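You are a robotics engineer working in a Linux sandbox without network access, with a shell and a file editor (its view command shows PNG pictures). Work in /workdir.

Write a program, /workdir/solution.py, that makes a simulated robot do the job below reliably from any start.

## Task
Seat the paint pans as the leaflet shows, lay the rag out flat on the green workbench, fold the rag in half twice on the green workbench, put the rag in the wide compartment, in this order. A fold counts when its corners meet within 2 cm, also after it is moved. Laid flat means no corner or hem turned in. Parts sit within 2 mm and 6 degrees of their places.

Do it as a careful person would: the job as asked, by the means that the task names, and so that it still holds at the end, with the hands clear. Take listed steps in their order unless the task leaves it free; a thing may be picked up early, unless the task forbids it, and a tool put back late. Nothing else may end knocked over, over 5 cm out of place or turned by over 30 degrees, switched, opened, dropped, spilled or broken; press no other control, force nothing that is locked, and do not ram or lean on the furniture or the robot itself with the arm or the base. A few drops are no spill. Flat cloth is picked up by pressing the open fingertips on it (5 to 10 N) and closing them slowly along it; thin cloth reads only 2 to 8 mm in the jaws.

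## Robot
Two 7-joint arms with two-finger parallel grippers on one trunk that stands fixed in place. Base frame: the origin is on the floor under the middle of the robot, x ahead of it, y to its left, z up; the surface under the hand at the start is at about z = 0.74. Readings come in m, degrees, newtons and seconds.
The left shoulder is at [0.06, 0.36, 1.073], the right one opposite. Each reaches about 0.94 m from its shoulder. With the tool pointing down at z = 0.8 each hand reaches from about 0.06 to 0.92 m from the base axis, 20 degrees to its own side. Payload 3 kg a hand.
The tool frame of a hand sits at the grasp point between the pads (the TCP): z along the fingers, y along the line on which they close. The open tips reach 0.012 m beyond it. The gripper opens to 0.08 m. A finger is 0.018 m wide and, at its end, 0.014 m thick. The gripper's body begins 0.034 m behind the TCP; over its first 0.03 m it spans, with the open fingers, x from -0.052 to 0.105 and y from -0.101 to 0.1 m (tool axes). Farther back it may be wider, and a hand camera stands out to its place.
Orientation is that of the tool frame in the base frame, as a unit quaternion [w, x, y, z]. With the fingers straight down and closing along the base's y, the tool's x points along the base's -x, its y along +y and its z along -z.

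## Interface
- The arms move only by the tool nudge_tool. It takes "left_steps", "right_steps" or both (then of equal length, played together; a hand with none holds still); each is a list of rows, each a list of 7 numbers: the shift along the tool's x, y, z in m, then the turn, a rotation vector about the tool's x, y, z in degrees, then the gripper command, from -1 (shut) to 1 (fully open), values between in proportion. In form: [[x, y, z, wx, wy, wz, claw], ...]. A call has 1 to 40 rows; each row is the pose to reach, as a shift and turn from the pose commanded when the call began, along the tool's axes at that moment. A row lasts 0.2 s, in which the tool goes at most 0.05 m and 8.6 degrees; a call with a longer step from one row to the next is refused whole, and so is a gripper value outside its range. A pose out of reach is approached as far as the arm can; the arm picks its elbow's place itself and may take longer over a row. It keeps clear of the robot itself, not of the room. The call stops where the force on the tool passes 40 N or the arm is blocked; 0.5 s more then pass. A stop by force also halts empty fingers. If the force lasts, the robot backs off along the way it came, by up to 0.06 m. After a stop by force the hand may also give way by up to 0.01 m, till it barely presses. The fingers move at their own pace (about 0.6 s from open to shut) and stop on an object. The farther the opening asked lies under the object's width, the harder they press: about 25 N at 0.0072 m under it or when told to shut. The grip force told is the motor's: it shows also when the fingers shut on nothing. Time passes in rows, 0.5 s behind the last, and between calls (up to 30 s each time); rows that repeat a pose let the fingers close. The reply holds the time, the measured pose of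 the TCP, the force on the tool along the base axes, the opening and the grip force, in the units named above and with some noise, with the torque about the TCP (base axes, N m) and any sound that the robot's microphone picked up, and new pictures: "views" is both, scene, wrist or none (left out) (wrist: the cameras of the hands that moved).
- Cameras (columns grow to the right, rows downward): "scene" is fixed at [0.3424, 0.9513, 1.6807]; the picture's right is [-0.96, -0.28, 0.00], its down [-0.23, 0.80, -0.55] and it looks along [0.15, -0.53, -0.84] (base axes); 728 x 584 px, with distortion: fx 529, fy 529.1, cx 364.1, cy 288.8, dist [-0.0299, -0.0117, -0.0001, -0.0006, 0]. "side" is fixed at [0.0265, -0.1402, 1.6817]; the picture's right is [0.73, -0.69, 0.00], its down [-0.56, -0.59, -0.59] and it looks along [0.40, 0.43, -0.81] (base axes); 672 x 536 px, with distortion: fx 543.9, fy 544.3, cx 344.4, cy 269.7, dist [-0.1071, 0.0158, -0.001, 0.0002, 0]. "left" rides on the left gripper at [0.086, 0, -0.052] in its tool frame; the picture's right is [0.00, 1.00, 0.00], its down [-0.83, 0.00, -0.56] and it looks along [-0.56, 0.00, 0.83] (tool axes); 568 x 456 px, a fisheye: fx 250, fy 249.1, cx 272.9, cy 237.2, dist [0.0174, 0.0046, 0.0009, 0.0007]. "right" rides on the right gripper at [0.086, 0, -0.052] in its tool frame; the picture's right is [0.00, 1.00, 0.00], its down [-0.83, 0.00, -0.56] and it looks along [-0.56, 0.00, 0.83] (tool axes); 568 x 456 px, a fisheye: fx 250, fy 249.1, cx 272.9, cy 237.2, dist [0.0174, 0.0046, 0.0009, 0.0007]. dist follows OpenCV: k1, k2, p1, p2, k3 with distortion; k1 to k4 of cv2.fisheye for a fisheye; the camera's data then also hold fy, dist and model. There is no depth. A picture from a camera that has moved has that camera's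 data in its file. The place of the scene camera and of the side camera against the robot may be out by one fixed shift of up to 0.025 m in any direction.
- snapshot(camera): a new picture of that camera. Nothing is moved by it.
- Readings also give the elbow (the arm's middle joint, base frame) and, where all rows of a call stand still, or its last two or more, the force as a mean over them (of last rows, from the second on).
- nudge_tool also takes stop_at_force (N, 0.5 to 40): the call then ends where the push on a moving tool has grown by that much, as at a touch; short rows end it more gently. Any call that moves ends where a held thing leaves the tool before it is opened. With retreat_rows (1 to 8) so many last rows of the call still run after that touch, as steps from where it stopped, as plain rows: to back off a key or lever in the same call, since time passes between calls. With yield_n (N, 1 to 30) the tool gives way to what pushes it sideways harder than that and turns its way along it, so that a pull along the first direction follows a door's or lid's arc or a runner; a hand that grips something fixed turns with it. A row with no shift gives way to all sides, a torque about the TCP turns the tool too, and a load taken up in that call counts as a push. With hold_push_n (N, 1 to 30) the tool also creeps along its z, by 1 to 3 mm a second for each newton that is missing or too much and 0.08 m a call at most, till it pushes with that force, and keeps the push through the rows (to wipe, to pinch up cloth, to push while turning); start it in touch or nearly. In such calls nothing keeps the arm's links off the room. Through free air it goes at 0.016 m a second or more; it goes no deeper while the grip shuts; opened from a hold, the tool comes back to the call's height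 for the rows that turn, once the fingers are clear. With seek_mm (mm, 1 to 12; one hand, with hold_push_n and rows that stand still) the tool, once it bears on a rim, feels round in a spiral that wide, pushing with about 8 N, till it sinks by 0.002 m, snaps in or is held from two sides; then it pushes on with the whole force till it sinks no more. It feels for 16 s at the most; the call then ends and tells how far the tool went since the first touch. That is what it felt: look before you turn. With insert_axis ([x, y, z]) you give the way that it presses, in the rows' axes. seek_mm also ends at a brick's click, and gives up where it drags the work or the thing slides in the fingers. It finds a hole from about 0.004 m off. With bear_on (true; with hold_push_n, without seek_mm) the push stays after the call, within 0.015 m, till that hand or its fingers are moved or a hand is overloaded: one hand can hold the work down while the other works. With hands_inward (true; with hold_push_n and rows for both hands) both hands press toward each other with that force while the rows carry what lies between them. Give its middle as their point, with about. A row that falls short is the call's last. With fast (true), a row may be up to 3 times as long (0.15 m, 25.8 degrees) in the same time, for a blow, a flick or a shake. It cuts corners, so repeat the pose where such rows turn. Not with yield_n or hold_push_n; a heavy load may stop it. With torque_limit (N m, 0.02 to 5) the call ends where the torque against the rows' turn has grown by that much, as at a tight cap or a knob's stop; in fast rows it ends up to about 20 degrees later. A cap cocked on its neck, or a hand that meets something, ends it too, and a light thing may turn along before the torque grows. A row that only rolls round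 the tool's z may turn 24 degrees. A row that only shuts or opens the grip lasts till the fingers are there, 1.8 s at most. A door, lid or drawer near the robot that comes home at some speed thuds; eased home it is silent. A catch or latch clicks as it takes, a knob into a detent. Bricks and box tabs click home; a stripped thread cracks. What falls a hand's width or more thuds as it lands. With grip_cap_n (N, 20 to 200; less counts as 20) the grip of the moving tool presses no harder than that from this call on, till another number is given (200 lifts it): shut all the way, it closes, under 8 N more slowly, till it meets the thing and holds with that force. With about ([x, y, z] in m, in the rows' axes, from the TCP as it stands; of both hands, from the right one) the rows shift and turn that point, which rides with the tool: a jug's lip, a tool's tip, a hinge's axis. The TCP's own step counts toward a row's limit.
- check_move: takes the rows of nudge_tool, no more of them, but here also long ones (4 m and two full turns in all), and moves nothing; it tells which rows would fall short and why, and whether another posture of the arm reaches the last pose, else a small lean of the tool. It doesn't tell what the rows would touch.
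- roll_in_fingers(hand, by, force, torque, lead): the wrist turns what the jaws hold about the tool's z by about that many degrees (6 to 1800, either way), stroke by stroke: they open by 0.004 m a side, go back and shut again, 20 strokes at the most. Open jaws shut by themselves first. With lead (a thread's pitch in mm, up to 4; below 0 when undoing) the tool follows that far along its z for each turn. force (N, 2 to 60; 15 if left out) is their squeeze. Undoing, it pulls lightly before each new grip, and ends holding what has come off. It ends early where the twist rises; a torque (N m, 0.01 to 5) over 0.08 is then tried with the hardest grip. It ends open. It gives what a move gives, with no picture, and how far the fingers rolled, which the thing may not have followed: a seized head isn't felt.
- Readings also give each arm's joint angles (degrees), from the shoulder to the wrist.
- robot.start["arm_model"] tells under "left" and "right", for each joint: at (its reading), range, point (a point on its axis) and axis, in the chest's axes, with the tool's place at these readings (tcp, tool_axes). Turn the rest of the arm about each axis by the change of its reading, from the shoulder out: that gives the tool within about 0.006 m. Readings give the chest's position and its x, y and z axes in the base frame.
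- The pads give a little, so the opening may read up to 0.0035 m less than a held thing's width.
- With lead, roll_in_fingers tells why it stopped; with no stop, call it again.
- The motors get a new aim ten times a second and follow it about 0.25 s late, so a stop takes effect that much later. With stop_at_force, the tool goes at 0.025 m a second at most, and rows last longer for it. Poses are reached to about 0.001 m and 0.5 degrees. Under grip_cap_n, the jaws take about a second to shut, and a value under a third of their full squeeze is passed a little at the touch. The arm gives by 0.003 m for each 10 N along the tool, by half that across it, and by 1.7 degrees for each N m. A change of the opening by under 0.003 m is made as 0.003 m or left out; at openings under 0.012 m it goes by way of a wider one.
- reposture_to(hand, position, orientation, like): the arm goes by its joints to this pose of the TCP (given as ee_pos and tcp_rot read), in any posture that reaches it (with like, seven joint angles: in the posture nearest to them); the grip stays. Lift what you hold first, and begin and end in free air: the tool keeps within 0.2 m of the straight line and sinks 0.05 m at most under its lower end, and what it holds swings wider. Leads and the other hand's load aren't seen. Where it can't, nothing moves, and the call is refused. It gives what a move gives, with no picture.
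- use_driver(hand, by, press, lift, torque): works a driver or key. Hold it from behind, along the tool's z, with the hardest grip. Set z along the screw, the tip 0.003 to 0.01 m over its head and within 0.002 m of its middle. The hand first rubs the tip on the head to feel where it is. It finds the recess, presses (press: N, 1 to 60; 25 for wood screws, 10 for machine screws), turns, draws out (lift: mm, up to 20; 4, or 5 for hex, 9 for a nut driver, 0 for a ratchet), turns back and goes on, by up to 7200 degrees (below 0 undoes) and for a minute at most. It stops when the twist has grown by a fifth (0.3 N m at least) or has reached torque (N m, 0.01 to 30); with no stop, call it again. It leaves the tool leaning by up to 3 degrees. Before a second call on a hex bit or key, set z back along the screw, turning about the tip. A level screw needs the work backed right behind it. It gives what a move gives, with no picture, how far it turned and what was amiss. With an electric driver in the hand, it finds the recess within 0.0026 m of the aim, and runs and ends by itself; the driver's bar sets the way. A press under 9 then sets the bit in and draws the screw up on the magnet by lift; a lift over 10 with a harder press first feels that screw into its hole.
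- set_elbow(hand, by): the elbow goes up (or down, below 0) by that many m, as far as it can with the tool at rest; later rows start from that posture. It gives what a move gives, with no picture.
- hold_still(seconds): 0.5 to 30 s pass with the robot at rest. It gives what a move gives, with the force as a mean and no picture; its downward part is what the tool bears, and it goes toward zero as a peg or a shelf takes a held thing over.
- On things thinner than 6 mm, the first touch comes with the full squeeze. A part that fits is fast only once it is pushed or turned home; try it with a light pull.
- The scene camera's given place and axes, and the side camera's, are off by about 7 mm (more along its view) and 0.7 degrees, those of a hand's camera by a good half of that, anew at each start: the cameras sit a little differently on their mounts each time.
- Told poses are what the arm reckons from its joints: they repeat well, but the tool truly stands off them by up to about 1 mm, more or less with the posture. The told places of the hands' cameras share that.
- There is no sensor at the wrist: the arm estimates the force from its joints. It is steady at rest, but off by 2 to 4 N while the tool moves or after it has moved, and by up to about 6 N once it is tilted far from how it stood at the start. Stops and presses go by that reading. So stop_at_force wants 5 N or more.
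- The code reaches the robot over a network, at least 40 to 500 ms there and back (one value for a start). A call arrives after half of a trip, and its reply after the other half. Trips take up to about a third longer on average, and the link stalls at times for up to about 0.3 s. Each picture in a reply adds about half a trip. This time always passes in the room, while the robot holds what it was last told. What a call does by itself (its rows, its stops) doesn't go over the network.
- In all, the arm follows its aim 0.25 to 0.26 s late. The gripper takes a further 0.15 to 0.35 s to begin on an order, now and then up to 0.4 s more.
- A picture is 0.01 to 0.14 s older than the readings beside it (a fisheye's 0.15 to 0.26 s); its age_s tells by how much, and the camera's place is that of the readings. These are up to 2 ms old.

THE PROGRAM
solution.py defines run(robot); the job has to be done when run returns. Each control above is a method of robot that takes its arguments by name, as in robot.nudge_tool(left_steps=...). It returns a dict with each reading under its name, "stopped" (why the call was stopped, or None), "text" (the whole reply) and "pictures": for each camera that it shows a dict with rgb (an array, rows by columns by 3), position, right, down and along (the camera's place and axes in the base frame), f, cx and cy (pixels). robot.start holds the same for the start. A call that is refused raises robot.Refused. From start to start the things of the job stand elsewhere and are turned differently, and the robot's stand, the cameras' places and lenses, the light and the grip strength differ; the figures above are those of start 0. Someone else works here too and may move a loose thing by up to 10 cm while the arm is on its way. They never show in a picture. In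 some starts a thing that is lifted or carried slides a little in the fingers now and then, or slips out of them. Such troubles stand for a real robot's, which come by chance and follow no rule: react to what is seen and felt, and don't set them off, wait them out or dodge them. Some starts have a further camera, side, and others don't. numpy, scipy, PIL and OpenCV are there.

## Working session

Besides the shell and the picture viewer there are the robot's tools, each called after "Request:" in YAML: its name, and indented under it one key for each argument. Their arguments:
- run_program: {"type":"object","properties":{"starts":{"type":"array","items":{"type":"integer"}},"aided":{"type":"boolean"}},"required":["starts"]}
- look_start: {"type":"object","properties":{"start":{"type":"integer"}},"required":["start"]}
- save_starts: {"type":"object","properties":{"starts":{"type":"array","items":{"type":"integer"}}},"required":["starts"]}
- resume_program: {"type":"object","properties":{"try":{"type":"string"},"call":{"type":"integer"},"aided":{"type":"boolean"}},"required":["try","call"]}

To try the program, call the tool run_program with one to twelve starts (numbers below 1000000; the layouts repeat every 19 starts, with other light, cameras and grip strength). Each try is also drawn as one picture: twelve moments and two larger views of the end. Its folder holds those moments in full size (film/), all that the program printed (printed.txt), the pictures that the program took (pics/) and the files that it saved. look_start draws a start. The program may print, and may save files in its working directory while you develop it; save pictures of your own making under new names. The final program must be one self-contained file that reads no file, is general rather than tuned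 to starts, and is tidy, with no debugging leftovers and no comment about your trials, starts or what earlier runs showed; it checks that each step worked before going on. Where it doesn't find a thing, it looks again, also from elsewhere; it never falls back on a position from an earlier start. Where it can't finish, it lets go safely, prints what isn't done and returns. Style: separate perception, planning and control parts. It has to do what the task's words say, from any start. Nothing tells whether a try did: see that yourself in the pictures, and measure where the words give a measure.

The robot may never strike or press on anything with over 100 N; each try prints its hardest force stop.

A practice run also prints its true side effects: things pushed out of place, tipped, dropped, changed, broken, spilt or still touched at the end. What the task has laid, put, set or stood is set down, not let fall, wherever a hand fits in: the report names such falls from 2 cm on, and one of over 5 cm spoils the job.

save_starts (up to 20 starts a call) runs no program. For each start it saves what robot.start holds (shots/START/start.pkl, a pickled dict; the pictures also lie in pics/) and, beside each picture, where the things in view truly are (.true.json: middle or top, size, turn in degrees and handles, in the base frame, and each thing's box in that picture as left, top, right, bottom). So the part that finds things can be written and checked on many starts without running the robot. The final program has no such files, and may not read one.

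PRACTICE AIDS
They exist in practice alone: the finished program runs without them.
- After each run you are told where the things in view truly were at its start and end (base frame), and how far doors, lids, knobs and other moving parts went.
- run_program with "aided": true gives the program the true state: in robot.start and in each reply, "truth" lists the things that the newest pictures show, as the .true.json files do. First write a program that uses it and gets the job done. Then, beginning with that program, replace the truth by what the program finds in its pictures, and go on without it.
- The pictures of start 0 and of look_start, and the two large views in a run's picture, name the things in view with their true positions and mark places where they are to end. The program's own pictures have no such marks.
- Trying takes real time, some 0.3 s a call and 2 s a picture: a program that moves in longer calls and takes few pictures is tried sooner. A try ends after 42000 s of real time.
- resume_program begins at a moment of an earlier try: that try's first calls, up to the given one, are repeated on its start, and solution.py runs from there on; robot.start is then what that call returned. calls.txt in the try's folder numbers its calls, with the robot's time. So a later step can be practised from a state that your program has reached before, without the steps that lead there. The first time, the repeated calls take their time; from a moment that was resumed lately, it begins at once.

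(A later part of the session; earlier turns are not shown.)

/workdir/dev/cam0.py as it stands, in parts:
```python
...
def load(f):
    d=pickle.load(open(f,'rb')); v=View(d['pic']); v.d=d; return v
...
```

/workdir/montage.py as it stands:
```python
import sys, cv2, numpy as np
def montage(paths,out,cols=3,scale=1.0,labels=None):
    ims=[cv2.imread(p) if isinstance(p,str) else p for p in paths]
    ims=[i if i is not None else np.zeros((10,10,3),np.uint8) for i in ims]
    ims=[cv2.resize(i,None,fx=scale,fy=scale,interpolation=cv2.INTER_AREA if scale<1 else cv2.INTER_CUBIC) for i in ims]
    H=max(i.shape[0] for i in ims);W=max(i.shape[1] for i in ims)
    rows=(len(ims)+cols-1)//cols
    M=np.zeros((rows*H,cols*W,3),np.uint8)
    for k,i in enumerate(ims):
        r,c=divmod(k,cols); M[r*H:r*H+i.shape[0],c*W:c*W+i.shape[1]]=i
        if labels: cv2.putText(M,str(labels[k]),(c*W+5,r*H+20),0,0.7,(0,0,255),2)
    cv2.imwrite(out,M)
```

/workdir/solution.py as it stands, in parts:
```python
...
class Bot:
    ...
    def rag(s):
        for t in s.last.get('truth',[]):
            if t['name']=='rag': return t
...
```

View /workdir/v/a.png

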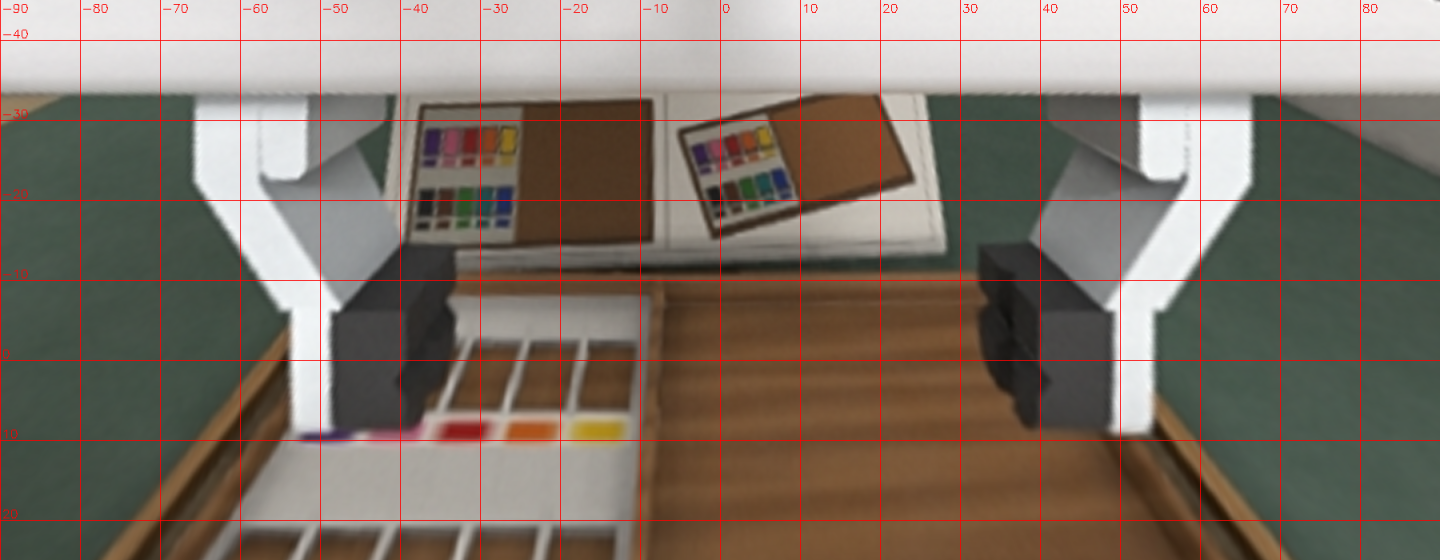

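```bash
mkdir -p /workdir/src && cd /workdir
cat > src/a_head.py <<'E'
"""Seats the paint pans, then lays out, folds and stows the rag.

Parts: geometry, perception, planning, control, and the job that ties them together.
Lengths are in metres, angles in degrees, and places in the base frame unless said otherwise.
"""
from dataclasses import dataclass, replace
from itertools import combinations, product

import cv2
import numpy as np
from scipy import ndimage
from scipy.optimize import least_squares, linear_sum_assignment
from scipy.spatial.transform import Rotation

# The robot.
BENCH_GUESS = 0.74
MAX_OPENING = 0.08
TIP_REACH = 0.012
FINGER_WIDTH = 0.018
FINGER_PROFILE = ((0.0, 0.014), (0.015, 0.014), (0.031, 0.026), (0.046, 0.026))  # height, thickness
CAMERA_PLACE = np.array([0.086, 0.0, -0.052])
CAMERA_AXIS = np.array([-0.563, 0.0, 0.826])

# A pan, in a frame on the middle of its top face with x along its length.
PAN_SIZE = np.array([0.046, 0.028, 0.014])
PAINT_HALF = np.array([0.0215, 0.0125])

# The paint set, in the frame of the tray: on its top face, amid the swatches, x toward the leaflet.
# Each well lies behind the swatch of its colour; they are listed in the leaflet's order.
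SWATCH_HALF = np.array([0.006, 0.0127])
SWATCHES = np.array([[x, 0.034 * k, 0.0] for x in (0.051, -0.051) for k in range(-2, 3)])
WELLS = SWATCHES + [0.0348, 0.0001, 0.0]
WELL_HALF = np.array([0.0236, 0.0146])
TRAY_LOW, TRAY_HIGH = np.array([-0.084, -0.089]), np.array([0.144, 0.089])
BENCH_LEVEL, BOARD_LEVEL, FLOOR_LEVEL, RIM_LEVEL = -0.0205, -0.0115, -0.0055, 0.0125
COMPARTMENT_MIDDLE = np.array([0.030, 0.2105, FLOOR_LEVEL])
COMPARTMENT_HALF = np.array([0.113, 0.112])
BOARD = (np.array([-0.227, -0.1325, BENCH_LEVEL]), np.array([0.163, 0.3675, BOARD_LEVEL]))
BOX = (np.array([-0.0925, -0.0975, BOARD_LEVEL]), np.array([0.1525, 0.3325, RIM_LEVEL]))
RAIL_WIDTH, RAIL_LEVEL, WALL = 0.012, 0.0005, 0.009

# The rag.
RAG_SIDE = 0.315


class Unfinished(Exception):
    """A step could not be done."""
E
cat > src/b_geometry.py <<'E'


# ======================================================================================
# Geometry
# ======================================================================================

UP = np.array([0.0, 0.0, 1.0])


def length(vector):
    return float(np.linalg.norm(vector))


def unit(vector):
    return np.asarray(vector, float) / (length(vector) + 1e-12)


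def heading(vector):
    return float(np.degrees(np.arctan2(vector[1], vector[0])))


def toward(angle):
    return np.array([np.cos(np.radians(angle)), np.sin(np.radians(angle))])


def square_to(vector):
    return np.array([-vector[1], vector[0]])


def at_height(point, z):
    return np.array([point[0], point[1], z])


def wrapped(angle, middle=0.0, period=360.0):
    """The angle, changed by whole periods, that lies nearest to middle."""
    return (angle - middle + period / 2) % period - period / 2 + middle


def turned(rotation_vector):
    return Rotation.from_rotvec(rotation_vector, degrees=True).as_matrix()


@dataclass(frozen=True)
class Frame:
    """A place and three axes, which are the columns of a matrix."""
    origin: np.ndarray
    axes: np.ndarray

    @staticmethod
    def level(origin, yaw):
        return Frame(np.asarray(origin, float), turned(UP * yaw))

    @property
    def yaw(self):
        return heading(self.axes[:, 0])

    @property
    def tilt(self):
        return float(np.degrees(np.arccos(min(1.0, abs(self.axes[2, 2])))))

    def to_base(self, points):
        return self.origin + np.asarray(points) @ self.axes.T

    def to_local(self, points):
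        return (np.asarray(points) - self.origin) @ self.axes

    def moved(self, shift, turn=(0.0, 0.0, 0.0)):
        """This frame shifted and turned along its own axes."""
        return Frame(self.to_base(shift), self.axes @ turned(turn))

    def carrying(self, other):
        return Frame(self.to_base(other.origin), self.axes @ other.axes)

    def inverse(self):
        return Frame(-self.origin @ self.axes, self.axes.T)


@dataclass(frozen=True)
class Pose:
    """A pose of a hand. At yaw 0 it closes along y and its camera looks along x.

    The yaw is not wrapped, so it also tells which way round the wrist has turned. The lean is
    a level vector: the direction in which the top of the hand leans, and by how many degrees.
    An opening of None leaves the fingers as they are.
    """
    position: np.ndarray
    yaw: float
    lean: tuple = (0.0, 0.0)
    opening: float = None

    @staticmethod
    def of(frame, near_yaw, opening=None):
        back = -frame.axes[:, 2]
        lean = unit(back[:2]) * frame.tilt
        upright = turned([lean[1], -lean[0], 0.0]) @ frame.axes
        return Pose(frame.origin, wrapped(heading(-upright[:, 0]), near_yaw), lean, opening)

    @property
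    def frame(self):
        upright = turned(UP * self.yaw) @ np.diag([-1.0, 1.0, -1.0])
        return Frame(np.asarray(self.position, float), turned([-self.lean[1], self.lean[0], 0.0]) @ upright)

    def shifted(self, shift):
        return replace(self, position=self.position + np.asarray(shift))

    def backed(self, distance):
        return self.shifted(-distance * self.frame.axes[:, 2])

    def at(self, z):
        return replace(self, position=at_height(self.position, z))

    def opened(self, opening):
        return replace(self, opening=opening)

    def blend(self, other, share):
        def mix(a, b):
            return np.asarray(a) + (np.asarray(b) - np.asarray(a)) * share
        return Pose(mix(self.position, other.position), float(mix(self.yaw, other.yaw)),
                    mix(self.lean, other.lean), other.opening)
E
cat > src/c_view.py <<'E'


# ======================================================================================
# Perception: pictures
# ======================================================================================

class Mount:
    """How far a camera sits off its told pose: a shift and a turn along its own axes."""

    def __init__(self):
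        self.error = np.zeros(6)


class View:
    """A picture from a hand's fisheye camera, with the means to relate it to places."""

    def __init__(self, picture, mount):
        self.rgb = np.asarray(picture["rgb"], np.float32)
        left, _, right = np.linalg.svd(np.array([picture[key] for key in ("right", "down", "along")], float).T)
        self.told = Frame(np.array(picture["position"], float), left @ right)
        self.focal = np.array([picture["f"], picture.get("fy", picture["f"])])
        self.middle = np.array([picture["cx"], picture["cy"]])
        self.lens = np.array([*picture.get("dist", [0.0] * 4)[3::-1], 1.0])
        self.mount = mount

    @property
    def camera(self):
        return self.told.moved(self.mount.error[:3], self.mount.error[3:])

    def project(self, points):
        local = self.camera.to_local(points)
        radius = np.hypot(local[..., 0], local[..., 1]) + 1e-12
        angle = np.arctan2(radius, local[..., 2])
        spread = angle * np.polyval(self.lens, angle ** 2) / radius
        return local[..., :2] * spread[..., None] * self.focal + self.middle

    def rays(self, pixels):
        flat = (np.asarray(pixels, float) - self.middle) / self.focal
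        radius = np.linalg.norm(flat, axis=-1, keepdims=True) + 1e-12
        angle = radius
        for _ in range(5):
            angle = radius / np.polyval(self.lens, angle ** 2)
        return np.concatenate([flat * np.sin(angle) / radius, np.cos(angle)], -1) @ self.camera.axes.T

    def on_plane(self, pixels, frame):
        """Where the rays of these pixels meet the frame's xy plane, in that frame."""
        eye, rays = frame.to_local(self.camera.origin), self.rays(pixels) @ frame.axes
        return eye - rays * (eye[2] / rays[..., 2:])

    def colours(self, points):
        pixels = self.project(points).astype(np.float32)
        rows = pixels.reshape(-1, pixels.shape[-2], 2)
        return cv2.remap(self.rgb, rows[..., 0], rows[..., 1], cv2.INTER_CUBIC).reshape(*pixels.shape[:-1], 3)

    def shows(self, points):
        """Whether the points lie within the picture and above the gripper's body in it."""
        pixels = self.project(points)
        local = self.camera.to_local(points)
        height, width = self.rgb.shape[:2]
        return ((pixels > 2).all(-1) & (pixels < [width - 3, height - 3]).all(-1)
                & (np.linalg.norm((pixels - self.middle) / self.focal, axis=-1) < 1.1)
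                & (local[..., 1] < 0.85 * local[..., 2]))


class Grid:
    """A level raster: its rows run along x and its columns along y."""

    def __init__(self, middle, half, z, step):
        self.step, self.z = step, z
        self.corner = np.asarray(middle[:2], float) - half
        self.shape = tuple(np.round(2 * np.broadcast_to(half, 2) / step).astype(int))

    def points(self):
        return self.place(np.moveaxis(np.indices(self.shape), 0, -1))

    def place(self, cells):
        flat = self.corner + np.asarray(cells, float) * self.step
        return np.concatenate([flat, np.full(flat.shape[:-1] + (1,), self.z)], -1)

    def cell(self, points):
        return (np.asarray(points)[..., :2] - self.corner) / self.step

    def read(self, image, points):
        cells = np.moveaxis(self.cell(points), -1, 0)
        return ndimage.map_coordinates(image.astype(np.float32), cells.reshape(2, -1), order=1).reshape(cells.shape[1:])
E
cat > src/d_paint.py <<'E'


# ======================================================================================
# Perception: the tray and the pans
# ======================================================================================

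def patch_colour(view, frame, half):
    spots = np.array([[a * half[0], b * half[1], 0.0] for a, b in product(np.linspace(-0.6, 0.6, 5), repeat=2)])
    return np.median(view.colours(frame.to_base(spots)), axis=0)


def trace_rectangle(view, frame, half, reach, counts):
    """Finds where a coloured rectangle meets its pale border, within reach of where it is expected.

    Gives a row for each edge point: its pixel, its outward normal, and metres per pixel there.
    """
    inside = patch_colour(view, frame, half)
    weights = np.array([0.3, 0.59, 0.11])
    if inside @ weights > 110:
        weights = np.clip(inside.max() + 10 - inside, 1, None)
        weights = weights / weights.sum()
    offsets = np.linspace(-reach, reach, 61)
    step = offsets[1] - offsets[0]
    found = []
    for axis, side in product((0, 1), (1, -1)):
        normal, along = side * np.eye(3)[axis], np.eye(3)[1 - axis]
        feet = half[axis] * normal + np.linspace(-1, 1, counts[axis])[:, None] * (half[1 - axis] - 0.003) * along
        lines = feet[:, None] + offsets[:, None] * normal
        shade = np.mean([view.colours(frame.to_base(lines + s * along)) for s in (-0.0007, 0, 0.0007)], 0) @ weights
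        ends = view.project(frame.to_base(lines[len(lines) // 2, [0, -1]]))
        scale = 2 * reach / max(length(ends[1] - ends[0]), 1.0)
        slope = ndimage.gaussian_filter1d(shade, 0.7 * scale / step, order=1, mode="nearest") * scale / step
        for foot, values, rise, seen in zip(feet, shade, slope, view.shows(frame.to_base(feet))):
            peaks = np.flatnonzero((rise[1:-1] > rise[:-2]) & (rise[1:-1] >= rise[2:])
                                   & (rise[1:-1] > max(5.0, 0.5 * rise.max()))) + 1
            if seen and len(peaks) and abs(values[:peaks[0]] - inside @ weights).min() < 30:
                before, peak, after = rise[peaks[0] - 1:peaks[0] + 2]
                offset = offsets[peaks[0]] + step * (before - after) / (2 * (before - 2 * peak + after))
                found.append([*view.project(frame.to_base(foot + offset * normal)), *normal[:2], scale])
    return np.array(found).reshape(-1, 5)


def edge_errors(view, edges, frame, half, middles=0.0):
    """How many pixels the edge points lie outside rectangles with these middles in the frame."""
    local = (view.on_plane(edges[:, :2], frame) - middles)[:, :2]
    return ((local * edges[:, 2:4]).sum(1) - abs(edges[:, 2:4]) @ half) / edges[:, 4]


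def find_tray(view, z):
    """Looks for the pattern of wells and swatches. Gives the tray's rough frame, or None."""
    grid = Grid(view.camera.origin, 0.42, z, 0.002)
    points = grid.points()
    pale = cv2.GaussianBlur(view.colours(points).min(-1) * view.shows(points), (0, 0), 1.0)
    stamp = Grid((0.0, 0.0), 0.14, 0.0, grid.step)
    middle = at_height((TRAY_LOW + TRAY_HIGH) / 2, 0.0)
    best_score, best = 0.62, None
    for yaw in range(-180, 180, 5):
        local = (stamp.points() @ turned(UP * yaw) + middle)[..., None, :2]
        dark = ((abs(local - WELLS[:, :2]) < WELL_HALF).all(-1) | (abs(local - SWATCHES[:, :2]) < SWATCH_HALF).all(-1))
        mask = ((local[..., 0, :] > TRAY_LOW) & (local[..., 0, :] < TRAY_HIGH)).all(-1)
        pattern = cv2.GaussianBlur((~dark.any(-1)).astype(np.float32), (0, 0), 1.0)
        scores = cv2.matchTemplate(pale, pattern, cv2.TM_CCOEFF_NORMED, mask=mask.astype(np.float32))
        scores[~(abs(scores) <= 1.0)] = 0.0
        cell = np.array(np.unravel_index(scores.argmax(), scores.shape))
        if scores.max() > best_score:
            best_score = scores.max()
            best = Frame.level(grid.place(cell + stamp.cell((0.0, 0.0))), yaw).moved(-middle)
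    return best


def fit_tray(views, tray, reaches=(0.005, 0.003, 0.0015), calibrate=False):
    """Fits the tray's frame to the swatches. Gives None where they don't bear it out.

    With calibrate, the error of the camera's mount is fitted along with it.
    """
    mount = views[0].mount

    def placed(change):
        return tray.moved(change[:3], UP * change[3])

    def errors(change):
        if calibrate:
            mount.error = change[4:]
        parts = [edge_errors(view, edges, placed(change), SWATCH_HALF, middles) for view, edges, middles in traces]
        return np.concatenate(parts)

    def with_prior(change):
        return np.concatenate([errors(change), change / prior])

    scales = np.array([0.001] * 3 + [0.3] + ([0.001] * 3 + [0.3] * 3 if calibrate else []))
    prior = scales * 20
    for reach in reaches:
        traces = []
        for view in views:
            edges = [trace_rectangle(view, tray.moved(middle), SWATCH_HALF, reach, (5, 3)) for middle in SWATCHES]
            traces.append((view, np.concatenate(edges), np.repeat(SWATCHES, [len(e) for e in edges], axis=0)))
        if sum(len(edges) for _, edges, _ in traces) < 40 * len(views):
            return None
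        start = np.concatenate([np.zeros(4), mount.error if calibrate else []])
        change = least_squares(with_prior, start, x_scale=scales, loss="cauchy", f_scale=300 * reach).x
        agreeing = np.sum(abs(errors(change)) < 0.8)
        tray = placed(change)
    return tray if agreeing >= 40 * len(views) else None


def swatch_colours(views, tray):
    """The colour of each swatch in the view where it has the least glare."""
    colours = np.array([[patch_colour(view, tray.moved(middle), SWATCH_HALF) for view in views] for middle in SWATCHES])
    typical = np.median(colours, axis=1, keepdims=True)
    odd = np.linalg.norm(colours - typical, axis=-1) > 45
    return colours[np.arange(len(colours)), (colours.min(-1) + 255 * odd).argmin(1)]


def colour_distance(seen, swatch):
    """How unlike a swatch a colour is, allowing for other brightness and for white glare."""
    seen, swatch = (np.clip(seen, 1, None) / 255) ** 2.2, (np.clip(swatch, 1, None) / 255) ** 2.2
    gains, glares = np.meshgrid(np.linspace(-0.7, 0.9, 17), np.linspace(-0.1, 0.7, 33))
    model = np.exp(gains)[..., None] * swatch + (glares * abs(glares))[..., None]
    misfit = np.linalg.norm(np.clip(model, 0, None) ** (1 / 2.2) - seen ** (1 / 2.2), axis=-1) * 255
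    return float(np.sqrt(misfit ** 2 + (18 * gains) ** 2 + (35 * glares) ** 2).min())


@dataclass(frozen=True)
class Sighting:
    """A pan as one picture shows it."""
    frame: Frame
    colour: np.ndarray
    distance: float


def fit_pan(view, frame, reaches=(0.005, 0.003, 0.0015, 0.0015), freedom=(0.02, 0.02, 0.01, 25, 25, 20)):
    """Fits the frame of a pan's top to the edges of its paint. Gives None where there is none.

    The freedom tells how far the pan may be from the given frame, along and about each axis.
    """
    freedom = np.array(freedom)
    change = np.zeros(6)

    def errors(trial):
        return edge_errors(view, edges, frame.moved(trial[:3], trial[3:]), PAINT_HALF)

    for reach in reaches:
        edges = trace_rectangle(view, frame.moved(change[:3], change[3:]), PAINT_HALF, reach, (9, 13))
        if len(edges) < 20:
            return None
        change = least_squares(lambda trial: np.concatenate([errors(trial), 0.6 * trial / freedom]), change,
                               x_scale=freedom, loss="cauchy", f_scale=300 * reach).x
    _, counts = np.unique(edges[abs(errors(change)) < 0.7, 2:4], axis=0, return_counts=True)
    if len(counts) < 4 or counts.min() < 3 or counts.sum() < 28:
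        return None
    return frame.moved(change[:3], change[3:])


def spot_pans(view, tray, middle, half):
    """Finds the pans about a place: evenly coloured rectangles of their size in a pale border."""
    grid = Grid(middle, half, tray.origin[2] + BOARD_LEVEL + PAN_SIZE[2], 0.0007)
    points = grid.points()
    image = view.colours(points)
    slope = np.max([ndimage.gaussian_gradient_magnitude(image[..., c], 1.2) for c in range(3)], axis=0)
    sightings = []
    for limit in (7.0, 3.5):
        even = cv2.morphologyEx(((slope < limit) & view.shows(points)).astype(np.uint8), cv2.MORPH_OPEN, np.ones((7, 7)))
        for outline in cv2.findContours(even, cv2.RETR_LIST, cv2.CHAIN_APPROX_SIMPLE)[0]:
            box = cv2.minAreaRect(outline[..., ::-1].astype(np.float32))
            short, long = np.sort(box[1]) * grid.step
            if not (0.011 < short < 0.031 and 0.026 < long < 0.05 and cv2.contourArea(outline) > 0.72 * np.prod(box[1])):
                continue
            guess = Frame.level(grid.place(box[0]), box[2] + 90 * (box[1][1] > box[1][0]))
            if any(length((guess.origin - other.frame.origin)[:2]) < 0.018 for other in sightings):
                continue
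            frame = fit_pan(view, guess)
            if frame is not None and frame.tilt < 40 and -0.016 < frame.origin[2] - grid.z < 0.02:
                sightings.append(Sighting(frame, patch_colour(view, frame, PAINT_HALF),
                                          length(frame.origin - view.camera.origin)))
    return sightings


def name_pans(sightings, palette):
    """Pairs sightings with swatches by colour. Gives the pans' frames by the index of their well."""
    nearest = []
    for sighting in sorted(sightings, key=lambda s: s.distance):
        if all(length((sighting.frame.origin - other.frame.origin)[:2]) > 0.02 for other in nearest):
            nearest.append(sighting)
    costs = np.array([[colour_distance(s.colour, swatch) for swatch in palette] for s in nearest]).reshape(-1, len(palette))
    pairs = zip(*linear_sum_assignment(np.minimum(costs, 45)))
    return {int(well): nearest[row].frame for row, well in pairs if costs[row, well] < 40}
E
cat > dev/lib.py <<'E'
import glob,json,sys,types,cv2,numpy as np
src=''.join(open(f).read() for f in sorted(glob.glob('/workdir/src/*.py')))
exec(compile(src,'SRC','exec'),globals())
np.set_printoptions(suppress=True,precision=2,linewidth=160)
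sys.path.insert(0,'/workdir')
from montage import montage
def loadpic(path):
    j=json.load(open(path[:-4]+'.json')); j['rgb']=cv2.imread(path)[...,::-1].copy(); return j
def rundir(k):
    k=str(k).split(':'); return sorted(glob.glob(f'/workdir/runs/{int(k[0]):03d}_start{k[1] if len(k)>1 else "*"}'))[0]
def runviews(d,cam='left',mount=None):
    mount=mount or Mount(); out=[]
    for f in sorted(glob.glob(f'{rundir(d)}/pics/*_{cam}.png')):
        if '/000_' in f: continue
        v=View(loadpic(f),mount); v.name=f.split('/')[-1][:-4]; out.append(v)
    return out
def truth(s):
    T={}
    for f in glob.glob(f'/workdir/shots/{s%19}/pics/*.true.json'):
        for t in json.load(open(f))['things']: T[t['name']]=t
    return T
NAMES='purple pink red orange yellow black brown green teal blue'.split()
def bgr(im): return np.clip(im,0,255).astype(np.uint8)[...,::-1].copy()
E
cat > /tmp/t.py <<'E'
import sys,time; sys.path.insert(0,'dev')
from lib import *
for s in (1,6):
    V=runviews(f'18:{s}'); T=truth(s)
    t=time.time(); tray=find_tray(V[0],.76); print(tray.origin*1e3,tray.yaw,time.time()-t)
    tray=fit_tray(V[:1],tray); print(tray.origin*1e3,tray.yaw)
    t=time.time(); tray=fit_tray([V[0]]+V[4:10],tray,reaches=(.006,.006,.003,.0015),calibrate=True); print(tray.origin*1e3,tray.yaw,V[0].mount.error*[1e3,1e3,1e3,1,1,1],time.time()-t)
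    pal=swatch_colours(V[4:10],tray); print(pal.round().tolist())
    for v in V[:4]+V[10:]:
        t=time.time(); S=spot_pans(v,tray,np.array([.37,.55]),np.array([.12,.28]))
        N=name_pans(S,pal)
        print(v.name,len(S),'%.1fs'%(time.time()-t))
        for k,f in N.items():
            tt=T[NAMES[k]+' paint pan']; c=f.to_base([0,0,-.007]); sg=[x for x in S if x.frame is f][0]
            if sg.distance<.17 or v is V[2]: print('   ',NAMES[k],(c-tt['centre'])*1e3,'yaw %.1f tilt %.1f/%d d %.0f'%(wrapped(f.yaw-tt['yaw']-90,0,180),f.tilt,tt['tilt'],sg.distance*1e3),np.sort([colour_distance(sg.colour,p) for p in pal])[:2].round())
E
python /tmp/t.py
```

```text
[552.4 433.  760. ] 0.0 2.149819850921631
[548.89 434.3  764.13] 0.11586067633504318
[547.6  430.38 759.95] 0.183429949610404 [-4.07 -3.17  3.81 -0.    0.   -0.1 ] 0.8306682109832764
[[69.0, 36.0, 98.0], [172.0, 84.0, 113.0], [146.0, 28.0, 25.0], [181.0, 85.0, 22.0], [182.0, 146.0, 18.0], [33.0, 32.0, 32.0], [89.0, 53.0, 31.0], [50.0, 109.0, 40.0], [27.0, 103.0, 110.0], [33.0, 56.0, 134.0]]
002_left 10 0.6s
003_left 9 0.5s
005_left 10 0.6s
    orange [ 0.95 -0.52 -3.51] yaw 0.2 tilt 1.5/0 d 180 [ 4. 37.]
    teal [ 1.17 -0.26 -3.08] yaw 0.4 tilt 0.5/0 d 194 [ 7. 42.]
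    brown [ 0.5   0.39 -3.85] yaw 0.4 tilt 1.0/0 d 199 [ 6. 34.]
    green [ 1.23 -1.85 -5.08] yaw 0.3 tilt 1.4/0 d 200 [ 6. 45.]
    red [ 1.94 -1.36 -4.26] yaw 0.1 tilt 0.9/0 d 212 [ 4. 38.]
    yellow [ 1.52  1.01 -4.65] yaw 0.3 tilt 1.0/0 d 213 [ 5. 49.]
    purple [ 0.15  0.59 -3.42] yaw -0.3 tilt 0.6/0 d 236 [ 3. 32.]
    pink [ 2.18 -1.59 -4.03] yaw -0.0 tilt 22.6/22 d 245 [ 4. 23.]
    blue [ 2.38 -2.87 -4.76] yaw 0.2 tilt 0.5/0 d 257 [ 7. 43.]
    black [ 0.27  1.6  -3.48] yaw 0.1 tilt 0.3/0 d 283 [ 2. 37.]
006_left 9 0.8s
[545.5 433.9 760. ] 0.0 2.0092968940734863
[547.45 432.51 756.81] 0.3908346718817054
[546.49 430.85 760.96] 0.15727960732242144 [-3.31 -1.55 -4.17 -0.38  0.27 -0.04] 0.8241939544677734
[[71.0, 39.0, 101.0], [180.0, 90.0, 118.0], [157.0, 32.0, 30.0], [188.0, 91.0, 25.0], [188.0, 152.0, 21.0], [37.0, 37.0, 37.0], [93.0, 59.0, 39.0], [57.0, 116.0, 49.0], [37.0, 132.0, 141.0], [41.0, 62.0, 140.0]]
002_left 7 0.7s
003_left 10 0.6s
005_left 10 0.7s
    orange [-0.34  0.05 -3.86] yaw 0.3 tilt 1.7/0 d 190 [ 3. 42.]
    green [-0.63 -1.17 -4.5 ] yaw 1.8 tilt 14.1/15 d 199 [ 7. 48.]
    teal [ 0.18 -0.29 -3.14] yaw -0.0 tilt 1.9/0 d 201 [12. 45.]
    brown [-0.38  2.   -5.4 ] yaw -0.2 tilt 1.6/0 d 215 [ 4. 37.]
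    red [ 1.29 -1.99 -5.08] yaw -0.4 tilt 1.3/0 d 219 [ 4. 39.]
    yellow [ 1.04  2.11 -5.51] yaw 0.1 tilt 0.8/0 d 230 [ 2. 53.]
    pink [ 0.39 -3.43 -4.93] yaw 0.2 tilt 0.3/0 d 252 [ 6. 21.]
    blue [ 1.69 -4.14 -5.58] yaw -0.2 tilt 1.1/0 d 263 [ 5. 43.]
    black [ 0.94  4.16 -5.78] yaw 0.3 tilt 0.9/0 d 265 [ 2. 36.]
    purple [-0.93  3.17 -4.4 ] yaw 0.2 tilt 0.7/0 d 280 [ 3. 32.]
006_left 9 0.8s
017_left 6 0.7s
    pink [-0.33 -0.04 -1.28] yaw 0.4 tilt 2.6/0 d 136 [ 5. 27.]
    blue [ 0.26  0.1  -1.76] yaw -0.4 tilt 0.6/0 d 164 [ 6. 41.]
019_left 6 0.6s
    pink [-0.41  0.15 -1.61] yaw 0.1 tilt 0.4/0 d 130 [ 5. 28.]
021_left 5 0.4s
    orange [-0.33 -0.32 -1.72] yaw -0.1 tilt 1.6/0 d 135 [ 7. 52.]
    teal [-0.11 -0.18 -1.72] yaw -0.1 tilt 0.2/0 d 144 [ 7. 50.]
    green [-0.59 -0.64 -2.53] yaw 1.9 tilt 14.6/15 d 145 [14. 59.]
    red [ 0.15 -0.56 -2.23] yaw 0.1 tilt 0.2/0 d 161 [ 7. 41.]
023_left 8 0.6s
    green [-0.89 -0.38 -1.35] yaw 1.8 tilt 14.8/15 d 110 [23. 43.]
    red [-0.58 -0.19 -1.38] yaw 0.4 tilt 0.9/0 d 114 [ 9. 41.]
    teal [-0.8  -0.21 -0.97] yaw 0.0 tilt 0.2/0 d 131 [13. 42.]
    orange [-0.83  0.2  -1.56] yaw 0.1 tilt 0.6/0 d 132 [ 5. 36.]
025_left 6 0.3s
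    black [-0.18 -0.26 -2.11] yaw -0.0 tilt 1.2/0 d 136 [ 3. 31.]
    purple [-0.6  -0.34 -1.72] yaw 0.2 tilt 0.5/0 d 142 [13. 34.]
    yellow [ 0.1  -0.51 -2.15] yaw 0.4 tilt 0.2/0 d 147 [ 8. 68.]
    brown [-0.23 -0.9  -2.25] yaw 0.0 tilt 0.9/0 d 149 [ 8. 25.]
027_left 7 0.4s
    purple [-0.4  -0.07 -1.79] yaw 0.2 tilt 0.3/0 d 104 [10. 36.]
    brown [-0.11 -0.57 -1.92] yaw -0.3 tilt 0.5/0 d 119 [ 4. 29.]
    black [ 0.11 -0.17 -2.04] yaw 0.0 tilt 0.4/0 d 132 [ 2. 31.]
    green [ 37.67 105.48  11.49] yaw -40.2 tilt 18.7/15 d 139 [14. 21.]
    yellow [ 0.18 -0.46 -2.25] yaw 0.3 tilt 0.4/0 d 145 [ 6. 53.]
```

```bash
cd /workdir && cat > /tmp/t.py <<'E'
import sys,time; sys.path.insert(0,'dev')
from lib import *
rows=[]
for s in (1,6):
    V=runviews(f'18:{s}'); T=truth(s)
    tray=fit_tray(V[:1],find_tray(V[0],.76))
    tray=fit_tray([V[0]]+V[4:10],tray,reaches=(.006,.006,.003,.0015),calibrate=True)
    pal=swatch_colours(V[4:10],tray)
    for v in V[1:4]+V[10:]:
        S=spot_pans(v,tray,np.array([.37,.55]),np.array([.12,.28]))
        for k,f in name_pans(S,pal).items():
            tt=T[NAMES[k]+' paint pan']
            if tt['tilt'] or length((f.origin-tt['centre'])[:2])>.01: 
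                if not tt['tilt']: print('false',v.name,f.origin,v.project(f.origin))
                continue
            o=v.camera.origin+(f.origin-v.camera.origin)*(.763-v.camera.origin[2])/(f.origin[2]-v.camera.origin[2])
            g=Frame.level(o,f.yaw); e=trace_rectangle(v,g,PAINT_HALF,.0015,(9,13)); r=edge_errors(v,e,g,PAINT_HALF)*e[:,4]
            for a in (0,1):
                m=[e[:,2+a]==sg for sg in (1,-1)]
                if min(x.sum() for x in m)>5: rows.append((s,k,a,np.mean([np.median(r[x]) for x in m]),np.mean([e[x,4].mean() for x in m])))
R=np.array(rows)
for s in (1,6):
  for a in (0,1):
    m=(R[:,0]==s)&(R[:,2]==a)&(R[:,4]<.0013); p=np.polyfit(R[m,4],R[m,3],1); print(s,a,m.sum(),'px',p[0].round(3),'mm',(p[1]*1e3).round(3),'sd',np.std(R[m,3]-np.polyval(p,R[m,4]))*1e3)
for k in range(10):
    m=(R[:,1]==k)&(R[:,4]<.001); print(NAMES[k],m.sum(),(R[m,3].mean()*1e3).round(2),(R[m,4].mean()*1e3).round(2))
v=V[-1]; cv2.imwrite('v/a.png',cv2.resize(bgr(v.rgb),None,fx=2,fy=2,interpolation=cv2.INTER_CUBIC))
E
python /tmp/t.py
```

```text
false 003_left [0.34 0.7  0.78] [536.35 196.78]
false 003_left [0.41 0.72 0.76] [521.51 255.16]
false 017_left [0.34 0.54 0.77] [497.34 246.34]
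false 019_left [0.34 0.54 0.76] [501.93 260.59]
1 0 20 px -0.12 mm -0.319 sd 0.04892281598908727
1 1 24 px -0.173 mm -0.181 sd 0.06612902286082892
6 0 43 px -0.114 mm -0.294 sd 0.10570220713211524
6 1 49 px -0.377 mm -0.001 sd 0.08065298677981902
purple 10 -0.35 0.69
pink 7 -0.27 0.67
red 11 -0.34 0.79
orange 20 -0.36 0.77
yellow 10 -0.39 0.77
black 10 -0.36 0.76
brown 16 -0.31 0.73
green 5 -0.39 0.81
teal 15 -0.3 0.78
blue 9 -0.36 0.81
```

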